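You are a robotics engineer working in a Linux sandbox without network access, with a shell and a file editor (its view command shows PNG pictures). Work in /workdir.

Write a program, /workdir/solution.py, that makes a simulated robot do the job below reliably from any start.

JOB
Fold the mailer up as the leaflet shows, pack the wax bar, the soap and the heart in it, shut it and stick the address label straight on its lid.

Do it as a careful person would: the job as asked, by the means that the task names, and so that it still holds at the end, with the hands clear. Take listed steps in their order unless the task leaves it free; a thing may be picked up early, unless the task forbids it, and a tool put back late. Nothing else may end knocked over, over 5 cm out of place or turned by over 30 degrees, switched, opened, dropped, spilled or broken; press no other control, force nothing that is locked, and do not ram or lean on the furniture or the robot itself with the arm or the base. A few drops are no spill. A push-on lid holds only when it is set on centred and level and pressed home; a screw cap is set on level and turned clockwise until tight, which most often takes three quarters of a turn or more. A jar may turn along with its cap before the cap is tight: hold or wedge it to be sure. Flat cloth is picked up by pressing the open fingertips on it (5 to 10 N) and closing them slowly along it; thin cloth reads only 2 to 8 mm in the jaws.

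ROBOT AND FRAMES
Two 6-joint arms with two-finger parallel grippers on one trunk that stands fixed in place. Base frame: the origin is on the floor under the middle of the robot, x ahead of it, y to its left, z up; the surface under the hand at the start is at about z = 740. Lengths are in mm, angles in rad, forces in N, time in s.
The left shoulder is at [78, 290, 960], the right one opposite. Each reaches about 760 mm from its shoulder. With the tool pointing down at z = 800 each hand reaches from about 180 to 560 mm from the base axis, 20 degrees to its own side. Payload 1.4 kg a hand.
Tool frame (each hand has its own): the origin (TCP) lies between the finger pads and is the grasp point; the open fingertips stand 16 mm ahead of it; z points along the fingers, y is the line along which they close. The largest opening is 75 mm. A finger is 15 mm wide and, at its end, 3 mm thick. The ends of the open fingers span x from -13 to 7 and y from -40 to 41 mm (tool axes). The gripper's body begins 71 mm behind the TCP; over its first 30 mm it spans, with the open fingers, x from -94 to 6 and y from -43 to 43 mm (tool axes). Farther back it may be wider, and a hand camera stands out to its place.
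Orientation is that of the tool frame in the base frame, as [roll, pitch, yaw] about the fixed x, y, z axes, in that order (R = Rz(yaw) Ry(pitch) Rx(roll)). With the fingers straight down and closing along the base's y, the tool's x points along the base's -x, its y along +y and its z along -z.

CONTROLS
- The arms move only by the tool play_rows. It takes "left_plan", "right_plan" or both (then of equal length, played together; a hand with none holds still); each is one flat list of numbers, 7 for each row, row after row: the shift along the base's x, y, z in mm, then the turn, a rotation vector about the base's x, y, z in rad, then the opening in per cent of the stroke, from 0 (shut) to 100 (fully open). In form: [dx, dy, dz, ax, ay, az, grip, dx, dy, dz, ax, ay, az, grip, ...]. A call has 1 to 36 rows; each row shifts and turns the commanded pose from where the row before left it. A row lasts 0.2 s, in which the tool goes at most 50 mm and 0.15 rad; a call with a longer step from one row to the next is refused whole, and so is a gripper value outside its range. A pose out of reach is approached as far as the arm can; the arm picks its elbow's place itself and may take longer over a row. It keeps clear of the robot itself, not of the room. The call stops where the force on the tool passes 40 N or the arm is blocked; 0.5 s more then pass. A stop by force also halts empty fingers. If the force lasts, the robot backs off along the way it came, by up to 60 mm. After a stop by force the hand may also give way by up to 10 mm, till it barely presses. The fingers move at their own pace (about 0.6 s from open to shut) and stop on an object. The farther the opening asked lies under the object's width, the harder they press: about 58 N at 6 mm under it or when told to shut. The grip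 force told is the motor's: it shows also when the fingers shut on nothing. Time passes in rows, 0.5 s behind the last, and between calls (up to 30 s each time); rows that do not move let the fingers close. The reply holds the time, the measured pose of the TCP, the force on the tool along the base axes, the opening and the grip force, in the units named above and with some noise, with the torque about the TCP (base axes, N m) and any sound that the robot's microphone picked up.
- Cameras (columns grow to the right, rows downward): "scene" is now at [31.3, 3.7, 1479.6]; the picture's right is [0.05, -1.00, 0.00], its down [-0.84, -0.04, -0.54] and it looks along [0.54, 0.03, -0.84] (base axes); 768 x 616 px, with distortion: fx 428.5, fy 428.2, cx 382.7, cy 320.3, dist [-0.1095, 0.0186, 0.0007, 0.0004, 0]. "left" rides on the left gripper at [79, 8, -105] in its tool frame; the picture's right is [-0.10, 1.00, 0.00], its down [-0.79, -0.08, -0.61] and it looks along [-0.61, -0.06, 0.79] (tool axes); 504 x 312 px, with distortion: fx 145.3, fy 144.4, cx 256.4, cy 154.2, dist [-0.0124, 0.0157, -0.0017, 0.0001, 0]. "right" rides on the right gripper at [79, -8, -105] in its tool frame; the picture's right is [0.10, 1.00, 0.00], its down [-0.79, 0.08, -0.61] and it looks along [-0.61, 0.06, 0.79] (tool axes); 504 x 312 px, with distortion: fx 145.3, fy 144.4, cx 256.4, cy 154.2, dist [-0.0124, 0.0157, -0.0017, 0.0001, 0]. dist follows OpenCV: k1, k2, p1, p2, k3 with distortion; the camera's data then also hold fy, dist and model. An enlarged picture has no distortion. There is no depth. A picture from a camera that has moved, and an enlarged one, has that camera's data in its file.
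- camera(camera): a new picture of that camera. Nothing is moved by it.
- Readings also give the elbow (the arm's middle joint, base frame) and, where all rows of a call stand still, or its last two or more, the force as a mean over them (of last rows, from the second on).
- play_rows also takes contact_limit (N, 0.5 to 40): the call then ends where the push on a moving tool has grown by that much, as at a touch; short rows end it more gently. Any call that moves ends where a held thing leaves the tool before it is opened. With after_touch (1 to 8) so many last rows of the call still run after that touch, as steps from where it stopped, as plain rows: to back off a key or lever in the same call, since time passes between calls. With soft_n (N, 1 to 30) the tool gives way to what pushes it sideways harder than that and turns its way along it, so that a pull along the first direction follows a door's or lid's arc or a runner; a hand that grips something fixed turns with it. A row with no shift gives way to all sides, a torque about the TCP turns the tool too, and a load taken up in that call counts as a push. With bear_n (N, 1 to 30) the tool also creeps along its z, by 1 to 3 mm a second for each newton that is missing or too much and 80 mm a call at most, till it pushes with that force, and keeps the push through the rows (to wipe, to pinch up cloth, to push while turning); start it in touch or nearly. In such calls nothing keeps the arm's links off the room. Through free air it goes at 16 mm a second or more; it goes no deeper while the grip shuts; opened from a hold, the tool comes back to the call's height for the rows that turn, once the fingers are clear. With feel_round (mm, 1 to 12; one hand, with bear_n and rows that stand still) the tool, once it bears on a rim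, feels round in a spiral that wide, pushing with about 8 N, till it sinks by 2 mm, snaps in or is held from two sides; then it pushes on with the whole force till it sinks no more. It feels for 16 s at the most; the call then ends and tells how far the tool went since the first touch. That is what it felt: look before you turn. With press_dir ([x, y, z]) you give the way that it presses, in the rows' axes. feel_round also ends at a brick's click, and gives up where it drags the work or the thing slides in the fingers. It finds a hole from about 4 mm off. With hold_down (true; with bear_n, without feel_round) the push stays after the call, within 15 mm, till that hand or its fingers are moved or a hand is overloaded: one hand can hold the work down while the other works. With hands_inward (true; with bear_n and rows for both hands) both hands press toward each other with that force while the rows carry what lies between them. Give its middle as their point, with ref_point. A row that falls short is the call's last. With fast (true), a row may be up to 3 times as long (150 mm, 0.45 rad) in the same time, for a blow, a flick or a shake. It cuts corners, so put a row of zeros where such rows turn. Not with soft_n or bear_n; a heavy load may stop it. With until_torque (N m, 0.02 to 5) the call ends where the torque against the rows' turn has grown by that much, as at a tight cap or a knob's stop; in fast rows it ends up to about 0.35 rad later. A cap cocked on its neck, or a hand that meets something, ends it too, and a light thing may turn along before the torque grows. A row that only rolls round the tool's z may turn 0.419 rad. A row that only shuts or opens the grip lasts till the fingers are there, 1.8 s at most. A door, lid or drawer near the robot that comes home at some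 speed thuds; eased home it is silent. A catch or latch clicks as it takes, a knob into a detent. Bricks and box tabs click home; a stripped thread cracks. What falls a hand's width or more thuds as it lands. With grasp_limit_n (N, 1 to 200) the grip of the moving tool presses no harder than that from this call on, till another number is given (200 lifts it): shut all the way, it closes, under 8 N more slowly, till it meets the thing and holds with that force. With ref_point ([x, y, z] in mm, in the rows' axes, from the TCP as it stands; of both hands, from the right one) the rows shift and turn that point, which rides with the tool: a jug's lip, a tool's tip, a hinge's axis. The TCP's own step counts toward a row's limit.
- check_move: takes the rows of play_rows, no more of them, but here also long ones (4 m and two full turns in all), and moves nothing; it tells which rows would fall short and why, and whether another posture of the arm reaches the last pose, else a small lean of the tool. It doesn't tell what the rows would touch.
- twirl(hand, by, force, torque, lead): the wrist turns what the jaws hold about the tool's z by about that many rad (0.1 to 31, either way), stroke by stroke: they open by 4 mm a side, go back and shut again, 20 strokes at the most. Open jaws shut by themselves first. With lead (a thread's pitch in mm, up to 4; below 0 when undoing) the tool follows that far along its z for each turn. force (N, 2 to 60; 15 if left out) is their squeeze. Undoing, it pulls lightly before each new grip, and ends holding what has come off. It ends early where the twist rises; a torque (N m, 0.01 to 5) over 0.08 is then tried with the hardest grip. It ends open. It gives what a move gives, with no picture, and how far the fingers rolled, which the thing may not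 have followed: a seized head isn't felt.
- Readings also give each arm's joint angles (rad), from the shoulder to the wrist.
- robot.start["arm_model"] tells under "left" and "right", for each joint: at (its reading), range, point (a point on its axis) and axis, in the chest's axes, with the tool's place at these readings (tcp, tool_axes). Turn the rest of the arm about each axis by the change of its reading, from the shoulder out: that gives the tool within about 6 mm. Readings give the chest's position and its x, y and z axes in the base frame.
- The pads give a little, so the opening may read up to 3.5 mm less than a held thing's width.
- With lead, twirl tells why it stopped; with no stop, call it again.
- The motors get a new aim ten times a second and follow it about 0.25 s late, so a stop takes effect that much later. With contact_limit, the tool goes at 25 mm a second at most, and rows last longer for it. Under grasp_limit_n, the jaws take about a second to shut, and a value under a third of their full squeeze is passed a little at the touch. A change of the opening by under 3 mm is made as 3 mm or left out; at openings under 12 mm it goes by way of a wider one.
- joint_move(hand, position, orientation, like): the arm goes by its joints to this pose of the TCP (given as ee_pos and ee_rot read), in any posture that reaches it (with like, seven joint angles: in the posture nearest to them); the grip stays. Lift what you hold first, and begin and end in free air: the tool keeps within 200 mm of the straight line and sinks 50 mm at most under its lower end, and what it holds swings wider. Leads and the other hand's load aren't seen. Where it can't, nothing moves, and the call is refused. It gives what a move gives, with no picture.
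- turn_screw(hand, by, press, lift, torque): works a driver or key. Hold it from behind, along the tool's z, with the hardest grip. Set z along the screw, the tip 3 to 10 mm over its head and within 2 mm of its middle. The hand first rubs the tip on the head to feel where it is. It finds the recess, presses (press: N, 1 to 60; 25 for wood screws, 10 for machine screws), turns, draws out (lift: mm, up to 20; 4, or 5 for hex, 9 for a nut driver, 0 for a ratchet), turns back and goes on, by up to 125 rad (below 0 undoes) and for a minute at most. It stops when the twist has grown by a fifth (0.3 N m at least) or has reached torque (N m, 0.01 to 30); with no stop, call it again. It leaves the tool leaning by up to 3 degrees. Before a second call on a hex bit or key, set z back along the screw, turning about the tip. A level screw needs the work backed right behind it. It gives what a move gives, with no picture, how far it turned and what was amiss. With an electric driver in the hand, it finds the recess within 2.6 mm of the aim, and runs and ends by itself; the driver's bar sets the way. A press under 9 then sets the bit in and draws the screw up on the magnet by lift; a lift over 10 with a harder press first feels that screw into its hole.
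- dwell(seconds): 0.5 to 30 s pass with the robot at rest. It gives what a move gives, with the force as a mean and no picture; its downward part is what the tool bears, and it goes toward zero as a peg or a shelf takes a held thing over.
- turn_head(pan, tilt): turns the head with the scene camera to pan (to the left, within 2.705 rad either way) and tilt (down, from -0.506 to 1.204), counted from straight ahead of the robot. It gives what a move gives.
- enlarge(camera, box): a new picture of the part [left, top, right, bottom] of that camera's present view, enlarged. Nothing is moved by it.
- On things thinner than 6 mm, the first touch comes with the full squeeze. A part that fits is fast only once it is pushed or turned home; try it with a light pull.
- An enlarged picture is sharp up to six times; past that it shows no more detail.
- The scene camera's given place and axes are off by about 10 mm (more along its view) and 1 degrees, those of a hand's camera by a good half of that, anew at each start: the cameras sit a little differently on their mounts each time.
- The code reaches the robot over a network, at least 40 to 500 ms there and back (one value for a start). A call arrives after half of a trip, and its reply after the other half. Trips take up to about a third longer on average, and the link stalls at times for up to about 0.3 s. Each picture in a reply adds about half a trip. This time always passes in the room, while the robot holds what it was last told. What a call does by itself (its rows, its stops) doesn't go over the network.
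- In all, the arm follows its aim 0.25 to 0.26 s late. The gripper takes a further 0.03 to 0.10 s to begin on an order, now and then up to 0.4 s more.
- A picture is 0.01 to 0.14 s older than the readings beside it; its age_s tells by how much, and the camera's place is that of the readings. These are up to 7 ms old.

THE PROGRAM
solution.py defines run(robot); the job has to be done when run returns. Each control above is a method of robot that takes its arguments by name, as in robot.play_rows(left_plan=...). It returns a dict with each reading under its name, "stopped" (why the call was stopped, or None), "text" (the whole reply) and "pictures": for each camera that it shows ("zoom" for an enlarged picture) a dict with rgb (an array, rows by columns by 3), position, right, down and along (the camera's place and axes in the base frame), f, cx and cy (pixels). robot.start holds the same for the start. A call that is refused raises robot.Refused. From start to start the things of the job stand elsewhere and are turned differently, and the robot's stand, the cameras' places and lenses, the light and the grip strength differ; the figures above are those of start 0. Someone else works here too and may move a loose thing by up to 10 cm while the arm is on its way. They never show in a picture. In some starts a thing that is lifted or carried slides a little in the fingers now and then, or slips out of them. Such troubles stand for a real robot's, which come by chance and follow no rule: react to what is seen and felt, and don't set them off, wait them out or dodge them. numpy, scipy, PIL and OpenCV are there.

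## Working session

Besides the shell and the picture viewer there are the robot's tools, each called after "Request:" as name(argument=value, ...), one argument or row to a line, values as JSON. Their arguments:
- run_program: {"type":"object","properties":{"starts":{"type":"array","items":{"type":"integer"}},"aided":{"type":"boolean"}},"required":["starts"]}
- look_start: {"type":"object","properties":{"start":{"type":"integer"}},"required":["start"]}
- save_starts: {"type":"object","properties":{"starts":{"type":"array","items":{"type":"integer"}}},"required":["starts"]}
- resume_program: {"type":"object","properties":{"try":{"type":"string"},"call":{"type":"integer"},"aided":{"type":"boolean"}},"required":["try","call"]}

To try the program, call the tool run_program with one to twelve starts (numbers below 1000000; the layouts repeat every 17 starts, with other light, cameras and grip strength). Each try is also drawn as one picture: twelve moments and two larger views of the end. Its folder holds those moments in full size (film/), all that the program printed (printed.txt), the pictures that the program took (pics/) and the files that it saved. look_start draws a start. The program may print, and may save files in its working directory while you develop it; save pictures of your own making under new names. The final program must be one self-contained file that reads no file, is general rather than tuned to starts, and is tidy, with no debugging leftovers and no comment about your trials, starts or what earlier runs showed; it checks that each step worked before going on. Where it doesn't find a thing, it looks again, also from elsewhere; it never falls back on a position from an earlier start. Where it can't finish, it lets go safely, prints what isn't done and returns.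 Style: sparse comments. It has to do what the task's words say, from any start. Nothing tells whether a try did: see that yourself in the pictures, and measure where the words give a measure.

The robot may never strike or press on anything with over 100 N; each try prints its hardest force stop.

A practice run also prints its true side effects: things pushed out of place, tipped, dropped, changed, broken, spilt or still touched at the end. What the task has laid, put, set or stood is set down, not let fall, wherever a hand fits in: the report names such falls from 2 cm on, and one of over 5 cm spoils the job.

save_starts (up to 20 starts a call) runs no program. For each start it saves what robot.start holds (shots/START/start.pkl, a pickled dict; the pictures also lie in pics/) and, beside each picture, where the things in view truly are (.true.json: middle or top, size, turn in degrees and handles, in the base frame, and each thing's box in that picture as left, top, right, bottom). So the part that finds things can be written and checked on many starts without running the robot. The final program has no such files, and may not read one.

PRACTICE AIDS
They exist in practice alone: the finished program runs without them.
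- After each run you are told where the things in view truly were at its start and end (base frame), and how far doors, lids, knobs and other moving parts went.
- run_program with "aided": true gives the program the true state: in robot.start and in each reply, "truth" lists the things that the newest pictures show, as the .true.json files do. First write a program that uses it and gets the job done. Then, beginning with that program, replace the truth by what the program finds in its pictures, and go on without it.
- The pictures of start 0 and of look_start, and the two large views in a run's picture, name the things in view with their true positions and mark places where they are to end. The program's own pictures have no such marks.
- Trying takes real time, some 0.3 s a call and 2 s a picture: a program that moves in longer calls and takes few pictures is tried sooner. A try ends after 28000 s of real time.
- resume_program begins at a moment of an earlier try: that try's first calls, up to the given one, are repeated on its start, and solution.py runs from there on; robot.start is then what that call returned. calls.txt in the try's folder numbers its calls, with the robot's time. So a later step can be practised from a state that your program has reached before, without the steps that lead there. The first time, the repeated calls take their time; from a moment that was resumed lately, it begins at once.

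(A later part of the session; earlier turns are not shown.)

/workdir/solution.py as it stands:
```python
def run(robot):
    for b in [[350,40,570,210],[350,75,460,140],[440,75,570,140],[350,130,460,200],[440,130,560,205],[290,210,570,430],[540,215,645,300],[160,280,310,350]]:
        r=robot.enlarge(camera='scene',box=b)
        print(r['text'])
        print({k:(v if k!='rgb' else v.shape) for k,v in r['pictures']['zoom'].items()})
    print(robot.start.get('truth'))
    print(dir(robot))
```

```bash
cd /workdir; python3 -c "import mujoco; print(mujoco.__version__)"; mkdir -p src dev
cat > src/kin.py <<'E'
import math
import time

import cv2
import numpy as np
from scipy import ndimage, optimize
from scipy.spatial.transform import Rotation, Slerp

L, R = "left", "right"
HANDS = (L, R)
SIDE = {L: 1.0, R: -1.0}
X, Y, Z = np.eye(3)
DOWN = np.diag([-1.0, 1.0, -1.0])


def vec(*a):
    return np.array(a, float)


def unit(v):
    return np.asarray(v, float) / np.linalg.norm(v)


def rot(v):
    return cv2.Rodrigues(np.asarray(v, float))[0]


def rotvec(m):
    return Rotation.from_matrix(m).as_rotvec()


def turn(axis, deg):
    return rot(np.asarray(axis, float) * math.radians(deg))


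def pose(p, r=None):
    t = np.eye(4)
    t[:3, 3] = p
    if r is not None:
        t[:3, :3] = r
    return t


def inv(t):
    return pose(-t[:3, :3].T @ t[:3, 3], t[:3, :3].T)


def apply(t, p):
    return np.asarray(p, float) @ t[:3, :3].T + t[:3, 3]


def nudge(v):
    return pose(v[:3], rot(v[3:6]))


def wrap(deg):
    return (deg + 180.0) % 360.0 - 180.0


Q_REF = vec(0, 0, math.pi / 2, math.pi / 2, math.pi / 2, 0)
Q_MIN = vec(-2.583, -1.535, 0.035, -1.535, 0.035, -2.059)
Q_MAX = vec(3.019, 2.059, 3.054, 1.535, 3.106, 2.059)


def chain(hand, q):
    """Tool pose, joint points and joint axes for the six joint angles."""
    s = SIDE[hand]
    y = 300.0 * s
    points = vec((60, y, 919), (80, y, 960), (80, y, 1224), (325, y, 1284), (325, y, 1210), (325, y, 1174.7))
    axes = vec(-s * Z, Y, Y, Y, s * X, s * Z)
    t = np.eye(4)
    for j in range(6):
        r = rot(axes[j] * (q[j] - Q_REF[j]))
        step = pose(points[j] - r @ points[j], r)
        points[j], axes[j] = apply(t, points[j]), t[:3, :3] @ axes[j]
        t = t @ step
    return t @ pose((281, y, 1043.7), DOWN), points, axes


def solve_arm(hand, t):
    """Joint angles for a tool pose, and the least distance to a joint limit (below 0: out of reach)."""
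    s = SIDE[hand]
    w = apply(t, (-44, 0, -166.3)) - vec(60, 300 * s, 960)
    az = math.atan2(w[1], w[0])
    r = rot(-az * Z) @ t[:3, :3]
    side = math.asin(np.clip(r[1, 2], -1, 1))
    pitch = math.atan2(-r[0, 2], -r[2, 2])
    m = (rot(pitch * Y) @ rot(side * X)).T @ r @ DOWN
    roll = math.atan2(m[1, 0], m[0, 0])
    u = math.hypot(w[0], w[1]) - 20 + 74 * math.sin(pitch)
    v = w[2] + 74 * math.cos(pitch)
    a, b, d = 264.0, math.hypot(245, 60), math.hypot(u, v)
    c = (a * a + b * b - d * d) / (2 * a * b)
    inner = math.acos(np.clip(c, -1, 1))
    q2 = math.atan2(u, v) - math.asin(np.clip(b * math.sin(inner) / d, -1, 1))
    q3 = math.pi / 2 + math.pi / 2 + math.atan2(60, 245) - inner
    q4 = math.pi / 2 + pitch - q2 - (q3 - math.pi / 2)
    q = vec(-s * az, q2, q3, q4, math.pi / 2 + s * side, s * roll)
    room = min((q - Q_MIN).min(), (Q_MAX - q).min(), (a + b - d) / 100)
    return q, room
E
cat > dev/t_kin.py <<'E'
exec(open('/workdir/src/kin.py').read())
import pickle
np.set_printoptions(precision=3,suppress=True,linewidth=150)
for i in [0,3]:
    s=pickle.load(open(f'/workdir/shots/{i}/start.pkl','rb'))
    for h in HANDS:
        q=np.delete(s[h+'_joint angles'],2); t=chain(h,q)[0]
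        print(t[:3,3],s[h+'_ee_pos'],q,solve_arm(h,t))
rng=np.random.default_rng(0);bad=0
for k in range(1000):
    q=vec(*rng.uniform([-1.5,-.3,.4,-1.4,.2,-2],[1.5,1.5,2.5,1.4,2.9,2]));h=HANDS[k%2]
    q2,m=solve_arm(h,chain(h,q)[0])
    if abs(q2-q).max()>1e-3: bad+=1
print(bad)
E
python3 dev/t_kin.py
cat src/kin.py > solution.py; cat >> solution.py <<'E'

def run(robot):
    def show(tag,r):
        print(tag,r['time_s'],r['left_ee_pos'],r['left_ee_rot'],r['left_force'],r['left_grip_width'],r['stopped'],list(r['pictures']))
    s=robot.start; show('s',s)
    r=robot.play_rows(left_plan=[0,0,0,0,0,0,100]); show('0',r); print(r['text'])
    for k in range(3):
        r=robot.play_rows(left_plan=[0,0,0,0,0,0,100]); show('0',r)
    p=np.array(r['left_ee_pos']); d=(vec(450,30,850)-p)/10
    r=robot.play_rows(left_plan=[*d,0,0,0,100]*10); show('to 450 30 850',r)
    for k in range(2):
        r=robot.play_rows(left_plan=[0,0,0,0,0,0,100]); show('0',r)
    for k in range(6):
        r=robot.play_rows(left_plan=[0,2,0,0,0,0,100]); show('y+2',r)
    for k in range(6):
        r=robot.play_rows(left_plan=[0,0,-2,0,0,0,100]); show('z-2',r)
    for k in range(6):
        r=robot.play_rows(left_plan=[0,0,2,0,0,0,100]); show('z+2',r)
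    r=robot.play_rows(left_plan=[0,0,0,0,0,0,0]); show('shut',r)
    c=r['pictures'].get('left') or robot.camera(camera='left')['pictures']['left']
    r=robot.enlarge(camera='left',box=[190,110,320,230])
    r=robot.enlarge(camera='scene',box=[230,200,430,360])
    r=robot.play_rows(left_plan=[0,0,-5,0,0,0,0]*30,contact_limit=6); show('down',r); print(r['text'])
    for k in range(2):
        r=robot.play_rows(left_plan=[0,0,0,0,0,0,0]); show('0',r)
    for k in range(4):
        r=robot.play_rows(left_plan=[0,0,-2,0,0,0,0]); show('z-2',r)
    for k in range(8):
        r=robot.play_rows(left_plan=[0,0,2,0,0,0,0]); show('z+2',r)
E
```

```text
3.10.0
[302.009 144.077 989.971] [301.7, 144.1, 989.5] [0.501 0.202 1.562 1.374 1.574 0.499] (array([0.501, 0.202, 1.562, 1.374, 1.574, 0.499]), np.float64(0.1609999999999998))
[ 273.367 -444.591  993.717] [273.6, -444.9, 993.7] [-0.504  0.082  1.686  1.367  1.585 -0.503] (array([-0.504,  0.082,  1.686,  1.367,  1.585, -0.503]), np.float64(0.16799999999999948))
[308.665 125.509 955.137] [308.9, 125.5, 955.1] [0.536 0.265 1.623 1.253 1.567 0.534] (array([0.536, 0.265, 1.623, 1.253, 1.567, 0.534]), np.float64(0.28200000000000003))
[ 306.512 -131.972  981.607] [306.6, -132.3, 981.9] [0.522 0.243 1.546 1.353 1.566 0.522] (array([0.522, 0.243, 1.546, 1.353, 1.566, 0.522]), np.float64(0.18200000000000016))
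28
```

Request:
run_program(
  starts=[9],
)

```text
start 9: the program ran to its end; ended at 39 s after 44 calls; force stops 0; side effects: none; picture: runs/003_start9/film.png
truly, at the start (base frame, mm): mailer middle [396.0, -48.0, 741.0], turned -78.0 degrees; wax bar middle [411.0, 388.0, 748.0], turned -70.0 degrees; mailer inside top [400.0, -48.0, 743.0], turned -78.0 degrees; soap middle [561.0, 380.0, 748.0], turned -51.0 degrees; heart middle [442.0, 232.0, 748.0], turned -10.0 degrees; address label middle [577.0, -362.0, 815.0], turned -81.0 degrees; mailer left inner wall middle [354.0, 146.0, 741.0], turned to 0.0 degrees (shut 90.0, open 0.0); mailer left wall top middle [361.0, 113.0, 741.0], turned to 0.0 degrees (shut 90.0, open 0.0); mailer left outer wall middle [368.0, 79.0, 741.0], turned to -0.0 degrees (shut 90.0, open 0.0); mailer left front ear middle [283.0, 51.0, 741.0], turned to -0.0 degrees (shut 90.0, open 0.0); mailer left back ear middle [457.0, 89.0, 741.0], turned to 0.0 degrees (shut 90.0, open 0.0); mailer right inner wall middle [438.0, -243.0, 741.0], turned to 0.0 degrees (shut 90.0, open 0.0); mailer right front ear middle [334.0, -186.0, 741.0], turned to -0.0 degrees (shut 90.0, open 0.0); mailer left lid wing middle [549.0, 97.0, 741.0], turned to 0.0 degrees (shut 90.0, open 0.0); mailer right wall top middle [430.0, -210.0, 741.0], turned to 0.0 degrees (shut 90.0, open 0.0); mailer right outer wall middle [423.0, -176.0, 741.0], turned to -0.0 degrees (shut 90.0, open 0.0)
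truly, at the end (base frame, mm): mailer middle [396.0, -48.0, 741.0], turned -78.0 degrees; wax bar middle [411.0, 388.0, 748.0], turned -70.0 degrees; mailer inside top [400.0, -48.0, 743.0], turned -78.0 degrees; soap middle [561.0, 380.0, 748.0], turned -51.0 degrees; heart middle [442.0, 232.0, 748.0], turned -10.0 degrees; address label middle [577.0, -362.0, 815.0], turned -81.0 degrees; mailer left back ear middle [457.0, 89.0, 741.0], turned to 0.0 degrees (shut 90.0, open 0.0); mailer back wall middle [484.0, -29.0, 741.0], turned to -0.0 degrees (shut 90.0, open 0.0); mailer left outer wall middle [368.0, 79.0, 741.0], turned to -0.0 degrees (shut 90.0, open 0.0); mailer left wall top middle [361.0, 113.0, 741.0], turned to 0.0 degrees (shut 90.0, open 0.0); mailer left lid wing middle [549.0, 97.0, 741.0], turned to 0.0 degrees (shut 90.0, open 0.0); mailer lid middle [571.0, -11.0, 741.0], turned to -0.0 degrees (shut 90.0, open 0.0); mailer left inner wall middle [354.0, 146.0, 741.0], turned to 0.0 degrees (shut 90.0, open 0.0); mailer left front ear middle [283.0, 51.0, 741.0], turned to -0.0 degrees (shut 90.0, open 0.0); mailer front wall middle [307.0, -67.0, 741.0], turned to 0.0 degrees (shut 90.0, open 0.0); mailer right back ear middle [508.0, -148.0, 741.0], turned to 0.0 degrees (shut 90.0, open 0.0)
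truly, parts that move: mailer left inner wall turns from 90 (shut) to 0 (open) degrees: 0 at the start, 0 to 0 on the way, 0 at the end; mailer left wall top turns from 90 (shut) to 0 (open) degrees: 0 at the start, 0 to 0 on the way, 0 at the end; mailer left outer wall turns from 90 (shut) to 0 (open) degrees: -0 at the start, -0 to -0 on the way, -0 at the end; mailer left front ear turns from 90 (shut) to 0 (open) degrees: -0 at the start, -0 to -0 on the way, -0 at the end; mailer left back ear turns from 90 (shut) to 0 (open) degrees: 0 at the start, 0 to 0 on the way, 0 at the end; mailer right inner wall turns from 90 (shut) to 0 (open) degrees: 0 at the start, 0 to 0 on the way, 0 at the end; mailer right front ear turns from 90 (shut) to 0 (open) degrees: -0 at the start, -0 to -0 on the way, -0 at the end; mailer left lid wing turns from 90 (shut) to 0 (open) degrees: 0 at the start, 0 to 0 on the way, 0 at the end
[450.1, 40.6, 848.8] [3.138, 0.0, -3.14] [-0.7, 0.8, -0.6] 75.0 None []
shut 25.3 [449.8, 41.1, 850.0] [3.137, 0.0, -3.141] [-2.8, 0.7, -0.5] 0.0 None []
down 27.1 [448.5, 40.9, 847.3] [3.135, -0.004, -3.141] [-0.7, -0.4, -0.1] 0.0 stopped in row 2 (left hand): the force on the tool changed by as much as was asked; the commanded pose now lies on the row's line, as far along as the tool got []
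time_s: 27.1
left_ee_pos: [448.5, 40.9, 847.3]
left_ee_rot: [3.135, -0.004, -3.141]
left_force: [-0.7, -0.4, -0.1]
left_ft_torque: [0.01, -0.02, -0.02]
left_grip_width: 0.0
left_gripper_force: 36.0
left_joint angles: [0.541, 1.086, 0.0, 0.707, 1.356, 1.576, 0.541]
left_elbow: [277.0, 168.9, 1083.0]
right_ee_pos: [282.9, -429.3, 1010.4]
right_ee_rot: [-3.13, -0.005, 3.141]
right_force: [-0.9, -0.5, 0.3]
right_ft_torque: [-0.01, 0.04, 0.02]
right_grip_width: 75.0
right_gripper_force: 0.0
right_joint angles: [-0.443, 0.098, 0.0, 1.604, 1.44, 1.585, -0.443]
right_elbow: [101.2, -320.1, 1223.0]
left joints allow a turn about the tool's z of: [2.618, -1.396]
chest position: [-0.1, 0.0, 960.1]
chest axes: [[1.0, 0.0, 0.0], [0.0, 1.0, 0.0], [0.0, 0.0, 1.0]]
head pan, tilt: [0.087, 1.04]
stopped in row 2 (left hand): the force on the tool changed by as much as was asked; the commanded pose now lies on the row's line, as far along as the tool got
0 28.0 [449.0, 41.1, 847.7] [3.135, -0.002, -3.141] [1.5, -1.2, 0.1] 0.0 None []
0 28.8 [448.9, 41.1, 847.7] [3.135, -0.002, -3.141] [1.4, -1.5, 0.0] 0.0 None []
z-2 29.7 [448.7, 41.4, 846.2] [3.133, -0.004, -3.141] [0.9, 0.4, -0.2] 0.0 None []
z-2 30.6 [449.3, 41.0, 846.0] [3.135, -0.002, -3.141] [0.8, -0.3, 0.8] 0.0 None []
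z-2 31.4 [448.5, 41.4, 843.3] [3.133, -0.004, -3.141] [0.0, -1.0, 0.4] 0.0 None []
z-2 32.4 [448.9, 41.0, 843.0] [3.135, -0.002, -3.141] [0.3, -0.5, -0.2] 0.0 None []
z+2 33.2 [449.2, 40.8, 843.7] [3.136, 0.0, -3.141] [3.2, -2.5, 0.7] 0.0 None []
z+2 34.1 [448.5, 42.0, 843.2] [3.133, -0.004, -3.141] [2.5, -1.6, -0.6] 0.0 None []
z+2 35.0 [448.4, 41.9, 844.3] [3.133, -0.005, -3.141] [-1.6, 0.7, -0.9] 0.0 None []
z+2 35.8 [448.7, 41.7, 846.7] [3.133, -0.004, -3.14] [-0.8, 0.6, -1.1] 0.0 None []
z+2 36.7 [449.6, 41.5, 850.4] [3.136, 0.0, -3.14] [-1.1, 0.7, -0.6] 0.0 None []
z+2 37.6 [449.5, 41.7, 851.1] [3.134, -0.002, -3.14] [-1.7, 1.3, -0.7] 0.0 None []
z+2 38.5 [448.6, 42.2, 851.6] [3.133, -0.003, -3.14] [-0.8, 0.8, -1.2] 0.0 None []
z+2 39.4 [449.4, 41.7, 855.9] [3.136, 0.0, -3.14] [-1.3, -0.1, -0.5] 0.0 None []
```

```bash
cd /workdir; head -52 runs/003_start9/printed.txt | cut -c1-150 | grep -v '^right\|^chest\|^left_'; ls runs/003_start9/pics | grep png
```

```text
s 0.0 [316.0, 238.1, 989.6] [3.136, 0.0, -3.141] [0.3, 0.1, -0.1] 75.0 None ['scene', 'right', 'left']
0 0.8 [316.0, 238.3, 989.6] [3.136, 0.002, -3.141] [-0.8, 0.8, -0.8] 75.0 None []
time_s: 0.8
left joints allow a turn about the tool's z of: [2.443, -1.92]
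head pan, tilt: [0.087, 1.04]
0 1.7 [316.0, 238.3, 989.6] [3.136, 0.002, -3.141] [0.7, -0.8, 0.2] 75.0 None []
0 2.5 [316.0, 238.3, 989.6] [3.136, 0.002, -3.141] [-0.8, 1.2, 0.1] 75.0 None []
0 3.4 [316.0, 238.3, 989.6] [3.136, 0.002, -3.141] [-0.2, 0.1, 0.0] 75.0 None []
to 450 30 850 6.1 [453.8, 29.2, 852.0] [-3.14, 0.007, -3.142] [2.6, -1.7, 0.3] 75.0 None []
0 6.9 [453.8, 29.4, 851.8] [-3.14, 0.007, 3.14] [-1.0, 0.8, -0.4] 75.0 None []
0 7.8 [453.8, 29.4, 851.8] [-3.14, 0.007, 3.14] [-2.3, 0.9, -0.1] 75.0 None []
y+2 8.7 [450.2, 32.1, 847.2] [3.135, -0.009, 3.14] [2.8, -2.2, 0.0] 75.0 None []
y+2 9.5 [448.8, 33.9, 847.4] [3.133, -0.009, -3.142] [3.0, -1.8, 0.2] 75.0 None []
y+2 10.4 [447.7, 35.4, 846.9] [3.133, -0.009, -3.14] [2.7, -1.3, -0.3] 75.0 None []
y+2 11.3 [448.1, 36.8, 846.5] [3.133, -0.009, -3.14] [1.8, -0.8, 0.5] 75.0 None []
y+2 12.1 [448.8, 39.9, 846.6] [3.133, -0.01, -3.14] [0.7, -0.6, -0.9] 75.0 None []
y+2 13.0 [448.5, 41.8, 846.5] [3.133, -0.009, -3.14] [2.1, -1.9, 0.6] 75.0 None []
z-2 13.8 [448.0, 42.0, 844.5] [3.133, -0.009, -3.14] [2.7, -1.1, 0.1] 75.0 None []
z-2 14.7 [447.0, 40.3, 843.0] [3.133, -0.009, 3.142] [-4.5, 2.4, -1.1] 75.0 None []
z-2 15.6 [449.2, 41.3, 842.5] [3.136, -0.005, -3.14] [2.0, -1.1, 0.4] 75.0 None []
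z-2 16.4 [448.1, 41.5, 839.0] [3.135, -0.007, -3.14] [2.2, -1.8, -0.1] 75.0 None []
z-2 17.5 [449.0, 41.4, 838.1] [3.136, -0.003, -3.14] [7.1, -4.5, -0.2] 75.0 None []
z-2 18.7 [448.6, 41.6, 837.1] [3.134, -0.006, -3.14] [4.1, -3.3, -0.2] 75.0 None []
z+2 19.6 [448.6, 41.7, 836.8] [3.135, -0.007, -3.14] [-0.6, 0.8, -0.6] 75.0 None []
z+2 20.5 [450.0, 41.0, 840.5] [3.138, -0.002, -3.14] [-7.3, 3.5, -1.3] 75.0 None []
z+2 21.4 [450.6, 40.5, 842.0] [3.14, 0.002, -3.14] [-0.6, 0.5, 0.0] 75.0 None []
z+2 22.3 [449.6, 41.4, 842.1] [3.136, -0.002, -3.14] [-0.1, -0.7, -0.4] 75.0 None []
z+2 23.2 [448.4, 41.4, 842.9] [3.135, -0.007, -3.14] [0.5, -0.5, -0.8] 75.0 None []
z+2 24.0 [450.1, 40.6, 848.8] [3.138, 0.0, -3.14] [-0.7, 0.8, -0.6] 75.0 None []
shut 25.3 [449.8, 41.1, 850.0] [3.137, 0.0, -3.141] [-2.8, 0.7, -0.5] 0.0 None []
down 27.1 [448.5, 40.9, 847.3] [3.135, -0.004, -3.141] [-0.7, -0.4, -0.1] 0.0 stopped in row 2 (left hand): the force on the tool changed by as much a
time_s: 27.1
000_left.png
000_right.png
000_scene.png
031_left.png
032_zoom.png
033_zoom.png
```

```bash
cd /workdir; cat > dev/mont.py <<'E'
import sys
from PIL import Image
# usage: mont.py out cols width files...
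out,cols,w=sys.argv[1],int(sys.argv[2]),int(sys.argv[3]); fs=sys.argv[4:]
from PIL import ImageDraw
ims=[]
for f in fs:
    im=Image.open(f).convert('RGB'); im=im.resize((w,int(im.height*w/im.width)),Image.LANCZOS)
    ImageDraw.Draw(im).text((3,3),f.split('/')[-1],fill=(255,255,0)); ims.append(im)
h=max(i.height for i in ims); rows=-(-len(ims)//cols)
W=Image.new('RGB',(w*cols,h*rows))
for j,im in enumerate(ims): W.paste(im,(w*(j%cols),h*(j//cols)))
W.save('/workdir/pics/'+out+'.png')
E
python3 dev/mont.py a 3 600 runs/003_start9/pics/03[123]*.png; cat runs/003_start9/pics/032_zoom.json
```

```text
{"position": [370.4, 47.6, 955.1], "right": [0.0965, 0.9953, 0.0071], "down": [0.7868, -0.0807, 0.6119], "along": [0.6096, -0.0534, -0.791], "f": 374.9, "cx": 255.6, "cy": 114.7, "age_s": 0.023}
```

View /workdir/pics/a.png

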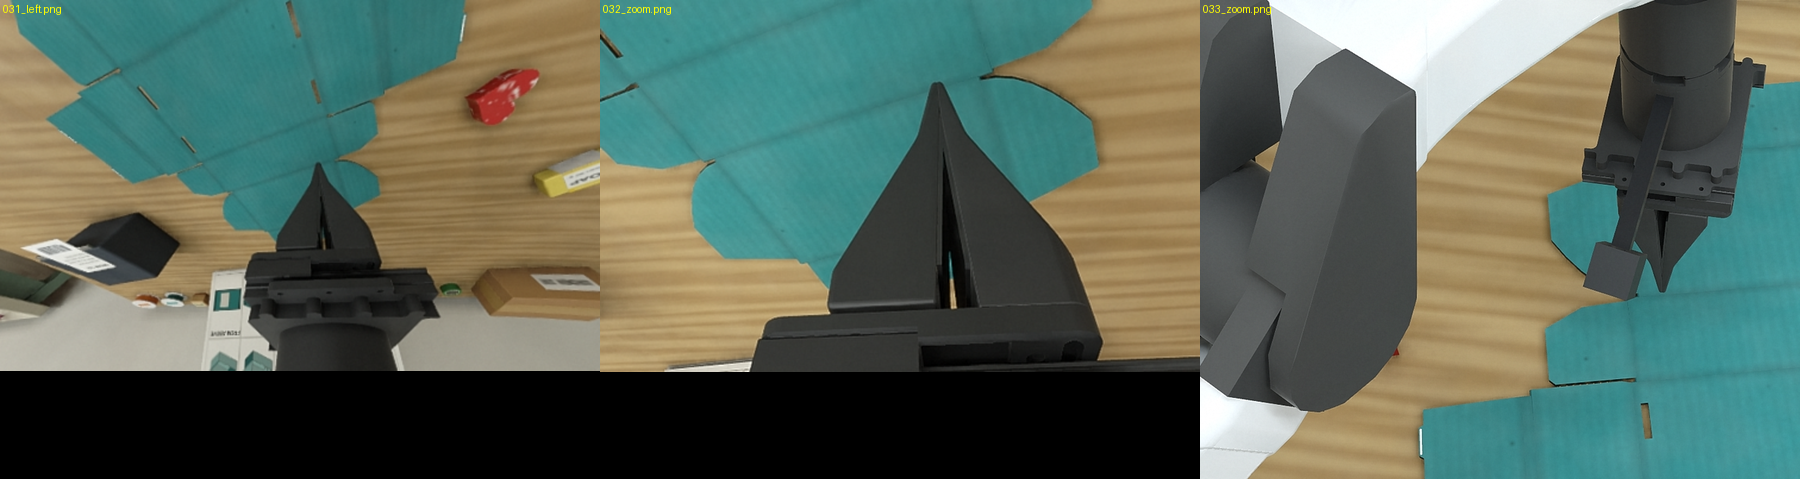

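```bash
cd /workdir; cat > dev/basic.py <<'E'

import os, sys, pickle
np.set_printoptions(precision=1, suppress=True, linewidth=170)
LOG = open('log.txt', 'w')
def log(*a):
    print(*a, file=LOG, flush=True)

def frame(z, y):
    z = unit(z); y = unit(y - z * (np.dot(y, z)))
    return np.column_stack([np.cross(y, z), y, z])

class B:
    def __init__(s, robot, cmd=None):
        s.robot = robot; s.r = robot.start
        s.cmd = {h: s.read(h) for h in HANDS}
        s.grip = {h: min(100, s.r[h + '_grip_width'] / .75) for h in HANDS}
        s.n = 0
    def read(s, h):
        return pose(s.r[h + '_ee_pos'], Rotation.from_euler('xyz', s.r[h + '_ee_rot']).as_matrix())
    def q(s, h):
        return np.delete(s.r[h + '_joint angles'], 2)
    def go(s, left=None, right=None, step=25, turn_step=.14, **kw):
        paths = {h: p for h, p in ((L, left), (R, right)) if p is not None}
        paths = {h: (p if isinstance(p, list) else [p]) for h, p in paths.items()}
        n = max(len(p) for p in paths.values())
        rows = {h: [] for h in paths}; cur = {h: s.cmd[h] for h in paths}; g = dict(s.grip); goal = {h: [] for h in paths}
        for i in range(n):
            tg = {}
            for h, p in paths.items():
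                w = p[min(i, len(p) - 1)]
                if isinstance(w, tuple): w, g[h] = w
                tg[h] = cur[h] if w is None else w
            d = {h: (tg[h][:3, 3] - cur[h][:3, 3], rotvec(tg[h][:3, :3] @ cur[h][:3, :3].T)) for h in paths}
            k = max(1, *[math.ceil(max(np.linalg.norm(a) / step, np.linalg.norm(b) / turn_step)) for a, b in d.values()])
            for h in paths:
                for j in range(k):
                    rows[h].append([*(d[h][0] / k), *(d[h][1] / k), g[h]])
                    goal[h].append(pose(cur[h][:3, 3] + d[h][0] * (j + 1) / k, rot(d[h][1] * (j + 1) / k) @ cur[h][:3, :3]))
                cur[h] = tg[h]
        N = len(next(iter(rows.values())))
        for a in range(0, N, 36):
            s.r = s.robot.play_rows(**{h + '_plan': [float(v) for r in rows[h][a:a + 36] for v in r] for h in paths}, **kw)
            for h in paths:
                s.cmd[h] = goal[h][min(N, a + 36) - 1]; s.grip[h] = rows[h][min(N, a + 36) - 1][6]
            if s.r['stopped']:
                log('STOP', s.r['stopped'])
                for h in paths: s.cmd[h] = s.read(h)
                return False
        return True
    def show(s, tag, hands=HANDS):
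        log(tag, 't', s.r['time_s'], *[f"{h[0]} {s.read(h)[:3,3]} e{s.read(h)[:3,3]-s.cmd[h][:3,3]} f{np.array(s.r[h+'_force'])} g{s.r[h+'_grip_width']}" for h in hands], [l for l in s.r['text'].split('\n') if 'sound' in l or 'heard' in l or 'short' in l])
    def zoom(s, p, rad, cam='scene'):
        c = s.robot.start['pictures']['scene'] if cam == 'scene' and 'scene' in s.robot.start['pictures'] else s.robot.camera(camera=cam)['pictures'][cam]
        m = np.array([c['right'], c['down'], c['along']]); v = m @ (np.array(p) - c['position'])
        uv = cv2.projectPoints(v[None], np.zeros(3), np.zeros(3), np.array([[c['f'], 0, c['cx']], [0, c['fy'], c['cy']], [0, 0, 1.]]), np.array(c['dist']))[0].ravel()
        k = rad * c['f'] / v[2]; H, W = c['rgb'].shape[:2]
        box = [int(max(0, uv[0] - k)), int(max(0, uv[1] - k * H / W)), int(min(W, uv[0] + k)), int(min(H, uv[1] + k * H / W))]
        r = s.robot.enlarge(camera=cam, box=box); s.truth = r.get('truth')
        return r
    def angles(s, tag=''):
        log(tag, {t['name'].replace('mailer ', ''): t['now'] for t in s.truth if 'now' in t and abs(t['now']) > .4}, [(t['centre'], t['yaw'], t['tilt']) for t in s.truth if t['name'] == 'mailer'])
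E
cat > dev/e1.py <<'E'
def run(robot):
    b=B(robot)
    c=robot.start['pictures']['scene']; P=vec(330,0,1080); v=unit(P-c['position'])
    for g in (0,100):
        # side view: y along view
        z=unit(np.cross(v,-Y)); 
        if z[0]<0: z=-z
        z=rot(v*1.2)@z
        if z[1]>0: z=rot(-v*2.4)@z
        for y in (v,np.cross(v,z)):
            best=max((pose(P+z*70,frame(z,s*y)) for s in (1,-1)),key=lambda t:solve_arm(L,t)[1])
            log(solve_arm(L,best)[1],best[:3,:3])
            b.go(left=(best,g),step=40); b.show('x')
            b.zoom(P,130)
E
cat src/kin.py dev/basic.py dev/e1.py > solution.py
```

```text
(no output)
```

Request:
run_program(
  starts=[14],
  aided=true,
)

```text
start 14: the program ran to its end; ended at 14 s after 8 calls; force stops 0; side effects: none; picture: runs/004_start14/film.png
truly, at the start (base frame, mm): mailer middle [510.0, -172.0, 741.0], turned 26.0 degrees; wax bar middle [442.0, 260.0, 748.0], turned -36.0 degrees; mailer inside top [508.0, -168.0, 743.0], turned 26.0 degrees; soap middle [588.0, 295.0, 748.0], turned -150.0 degrees; heart middle [567.0, 209.0, 748.0], turned -13.0 degrees; address label middle [600.0, -397.0, 815.0], turned -56.0 degrees; mailer left front ear middle [441.0, -306.0, 741.0], turned to -0.0 degrees (shut 90.0, open 0.0); mailer left inner wall middle [331.0, -260.0, 741.0], turned to 0.0 degrees (shut 90.0, open 0.0); mailer left wall top middle [362.0, -245.0, 741.0], turned to 0.0 degrees (shut 90.0, open 0.0); mailer left outer wall middle [394.0, -229.0, 741.0], turned to -0.0 degrees (shut 90.0, open 0.0); label feeder middle [635.0, -374.0, 777.0], turned -56.0 degrees; mailer front wall middle [550.0, -253.0, 741.0], turned to 0.0 degrees (shut 90.0,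 open 0.0); mailer left back ear middle [362.0, -145.0, 741.0], turned to 0.0 degrees (shut 90.0, open 0.0)
truly, at the end (base frame, mm): mailer middle [510.0, -172.0, 741.0], turned 26.0 degrees; wax bar middle [442.0, 260.0, 748.0], turned -36.0 degrees; mailer inside top [508.0, -168.0, 743.0], turned 26.0 degrees; soap middle [588.0, 295.0, 748.0], turned -150.0 degrees; heart middle [567.0, 209.0, 748.0], turned -13.0 degrees; address label middle [600.0, -397.0, 815.0], turned -56.0 degrees; mailer left front ear middle [441.0, -306.0, 741.0], turned to -0.0 degrees (shut 90.0, open 0.0); mailer left inner wall middle [331.0, -260.0, 741.0], turned to 0.0 degrees (shut 90.0, open 0.0); mailer left lid wing middle [332.0, -59.0, 741.0], turned to 0.0 degrees (shut 90.0, open 0.0); mailer left wall top middle [362.0, -245.0, 741.0], turned to 0.0 degrees (shut 90.0, open 0.0); mailer left back ear middle [362.0, -145.0, 741.0], turned to 0.0 degrees (shut 90.0, open 0.0); mailer lid middle [431.0, -11.0, 741.0], turned to -0.0 degrees (shut 90.0, open 0.0); mailer left outer wall middle [394.0, -229.0, 741.0], turned to -0.0 degrees (shut 90.0, open 0.0); mailer back wall middle [470.0, -91.0, 741.0], turned to -0.0 degrees (shut 90.0, open 0.0); mailer tuck flap middle [394.0, 66.0, 741.0], turned to -0.0 degrees (shut 90.0, open 0.0); label feeder middle [635.0, -374.0, 777.0], turned -56.0 degrees
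truly, parts that move: mailer left front ear turns from 90 (shut) to 0 (open) degrees: -0 at the start, -0 to -0 on the way, -0 at the end; mailer left inner wall turns from 90 (shut) to 0 (open) degrees: 0 at the start, 0 to 0 on the way, 0 at the end; mailer left wall top turns from 90 (shut) to 0 (open) degrees: 0 at the start, 0 to 0 on the way, 0 at the end; mailer left outer wall turns from 90 (shut) to 0 (open) degrees: -0 at the start, -0 to -0 on the way, -0 at the end; mailer front wall turns from 90 (shut) to 0 (open) degrees: 0 at the start, 0 to 0 on the way, 0 at the end; mailer left back ear turns from 90 (shut) to 0 (open) degrees: 0 at the start, 0 to 0 on the way, 0 at the end; mailer left lid wing turns from 90 (shut) to 0 (open) degrees: 0 at the start, 0 to 0 on the way, 0 at the end; mailer lid turns from 90 (shut) to 0 (open) degrees: -0 at the start, -0 to -0 on the way, -0 at the end
```

```bash
cd /workdir; cat runs/004_start14/log.txt | cut -c1-200; python3 dev/mont.py a 2 700 runs/004_start14/pics/*zoom.png
```

```text
0.33380630918799237 [[-0.7  0.6  0.3]
 [-0.4 -0.  -0.9]
 [-0.6 -0.8  0.2]]
x t 3.5 l [ 350.2  -63.5 1095.7] e[ 0.5  1.7 -0.3] f[-2.2  1.6  0.8] g0.0 r [ 317.  -534.2  954.2] e[-0.3 -0.4 -0.1] f[-1.   1.4 -0.3] g75.0 []
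0.39178972297228754 [[ 0.6  0.7  0.3]
 [-0.   0.4 -0.9]
 [-0.8  0.6  0.2]]
x t 7.0 l [ 351.8  -64.3 1094.9] e[ 2.1  0.9 -1.1] f[ 1.  -2.7  0.5] g0.0 r [ 317.3 -533.9  954.3] e[ 0.  -0.1  0. ] f[-0.5  0.1 -1. ] g75.0 []
0.33380630918799237 [[-0.7  0.6  0.3]
 [-0.4 -0.  -0.9]
 [-0.6 -0.8  0.2]]
x t 10.3 l [ 349.3  -64.4 1095.8] e[-0.4  0.8 -0.2] f[-1.1  0.6  0.4] g75.0 r [ 317.3 -533.9  954.3] e[ 0.  -0.1  0. ] f[-0.3  0.1  0.1] g75.0 []
0.39178972297228754 [[ 0.6  0.7  0.3]
 [-0.   0.4 -0.9]
 [-0.8  0.6  0.2]]
x t 13.8 l [ 352.1  -64.1 1095.1] e[ 2.4  1.1 -0.9] f[-0.3  0.  -2.5] g75.0 r [ 317.3 -533.9  954.3] e[ 0.  -0.1  0. ] f[-0.2  0.1 -0.2] g75.0 []
```

View /workdir/pics/a.png

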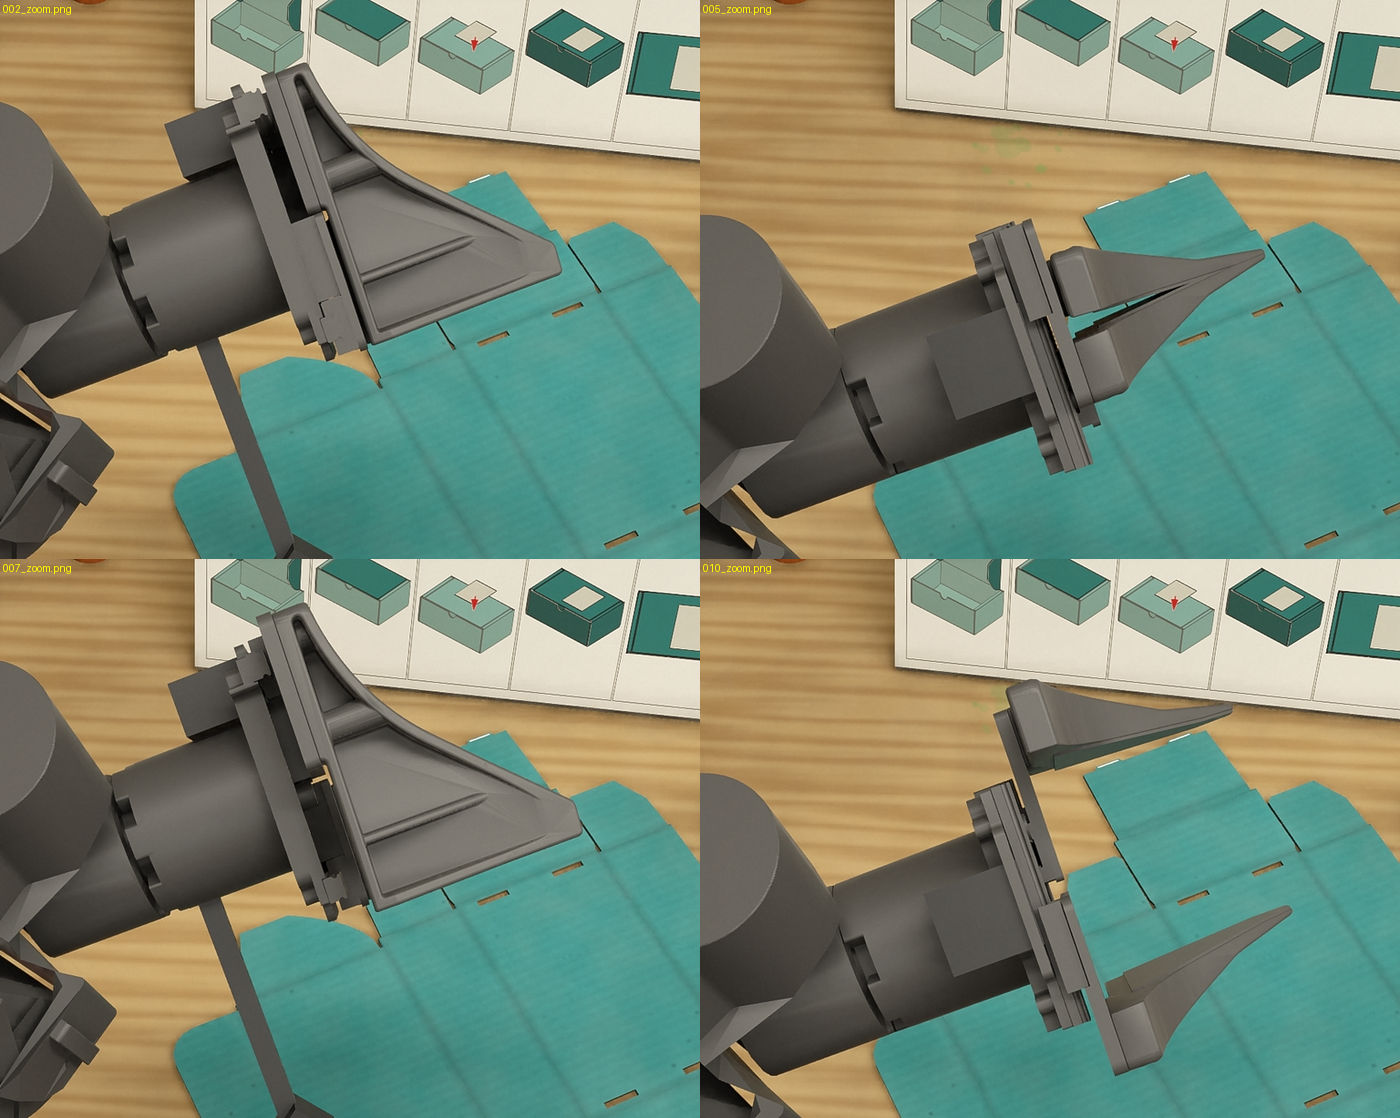

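```bash
cd /workdir; cat > dev/geo.py <<'E'
exec(open('/workdir/src/kin.py').read())
import json,collections
np.set_printoptions(precision=2,suppress=True,linewidth=150)
D=[]
for i in range(17):
    T={}
    for c in ['left','right','scene']:
        for t in json.load(open(f'shots/{i}/pics/000_{c}.true.json'))['things']: T[t['name']]=t
    P={}
    for n,t in T.items():
        if 'pivot' in t:
            P[n+' piv']=t['pivot'][:2];P[n+' c']=t['centre'][:2]
            if 'handles' in t: P[n+' h']=t['handles'][0][:2]
    P['m']=T['mailer']['centre'][:2]
    D.append((P,T['mailer']['yaw']))
poses=[(np.array(P['m']),y) for P,y in D]
for it in range(30):
    acc=collections.defaultdict(list)
    for (P,_),(c,y) in zip(D,poses):
        for n,p in P.items():
            v=turn(Z,-y)[:2,:2]@(np.array(p)-c)
            if 'right' in n: v[0]*=-1
            acc[n.replace('right','left')].append(v)
    M={n:np.mean(v,0) for n,v in acc.items()}
    for n in M:
        if 'left' not in n: M[n][0]=0
    M['m']*=0
    new=[]
    for P,_ in D:
        A=np.array([M[n.replace('right','left')]*([-1,1] if 'right' in n else 1) for n in P]);Bq=np.array(list(P.values()))
        a,b=A-A.mean(0),Bq-Bq.mean(0); y=math.degrees(math.atan2((a[:,0]*b[:,1]-a[:,1]*b[:,0]).sum(),(a*b).sum()))
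        new.append((Bq.mean(0)-turn(Z,y)[:2,:2]@A.mean(0),y))
    poses=new
for n in sorted(M): print(n,M[n],len(acc[n]),np.std(acc[n],0))
json.dump([[*c,y] for c,y in poses],open('dev/true_poses.json','w'))
c=json.load(open('runs/002_start9/pics/006_zoom.json')); im=cv2.imread('runs/002_start9/pics/006_zoom.png')
C=pose(c['position'],np.array([c['right'],c['down'],c['along']]).T)
Bp=pose((*poses[9][0],743),turn(Z,poses[9][1]))
s=3;xs,ys=np.meshgrid(np.arange(-250*s,250*s)/s,np.arange(310*s,-140*s,-1)/s)
v=apply(inv(C)@Bp,np.stack([xs,ys,0*xs],-1))
o=cv2.remap(im,(v[...,0]/v[...,2]*c['f']+c['cx']).astype('f4'),(v[...,1]/v[...,2]*c['f']+c['cy']).astype('f4'),cv2.INTER_CUBIC)
cv2.imwrite('pics/a.png',o)
E
python3 dev/geo.py
```

```text
m [ 0. -0.] 17 [0.3  0.23]
mailer back wall c [ 0.   90.64] 13 [0.28 0.3 ]
mailer back wall piv [ 0.   58.99] 13 [0.28 0.3 ]
mailer front wall c [  0.   -90.34] 12 [0.17 0.27]
mailer front wall piv [  0.   -59.02] 12 [0.2  0.32]
mailer left back ear c [-121.18   89.27] 19 [0.29 0.27]
mailer left back ear h [-141.89   85.18] 19 [0.32 0.26]
mailer left back ear piv [-94.72  91.3 ] 19 [0.29 0.28]
mailer left front ear c [-121.07  -89.15] 25 [0.22 0.27]
mailer left front ear h [-141.87  -85.26] 25 [0.25 0.29]
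mailer left front ear piv [-94.93 -91.19] 25 [0.3  0.32]
mailer left inner wall c [-199.07   -0.01] 18 [0.29 0.26]
mailer left inner wall h [-222.36    0.05] 18 [0.27 0.26]
mailer left inner wall piv [-168.09   -0.03] 18 [0.22 0.23]
mailer left lid wing c [-110.41  180.13] 14 [0.32 0.25]
mailer left lid wing h [-133.05  192.27] 14 [0.23 0.28]
mailer left lid wing piv [-87.05 177.67] 14 [0.19 0.3 ]
mailer left outer wall c [-129.92   -0.02] 24 [0.3 0.3]
mailer left outer wall piv [-98.28  -0.  ] 24 [0.26 0.33]
mailer left wall top c [-164.83   -0.14] 21 [0.27 0.23]
mailer left wall top piv [-161.25    0.02] 21 [0.27 0.32]
mailer lid c [  0.   179.49] 8 [0.24 0.29]
mailer lid piv [  0.   121.92] 8 [0.28 0.19]
mailer tuck flap c [  0.   264.78] 5 [0.22 0.32]
mailer tuck flap h [  0.   284.66] 5 [0.25 0.29]
mailer tuck flap piv [  0.  236.9] 5 [0.13 0.16]
```

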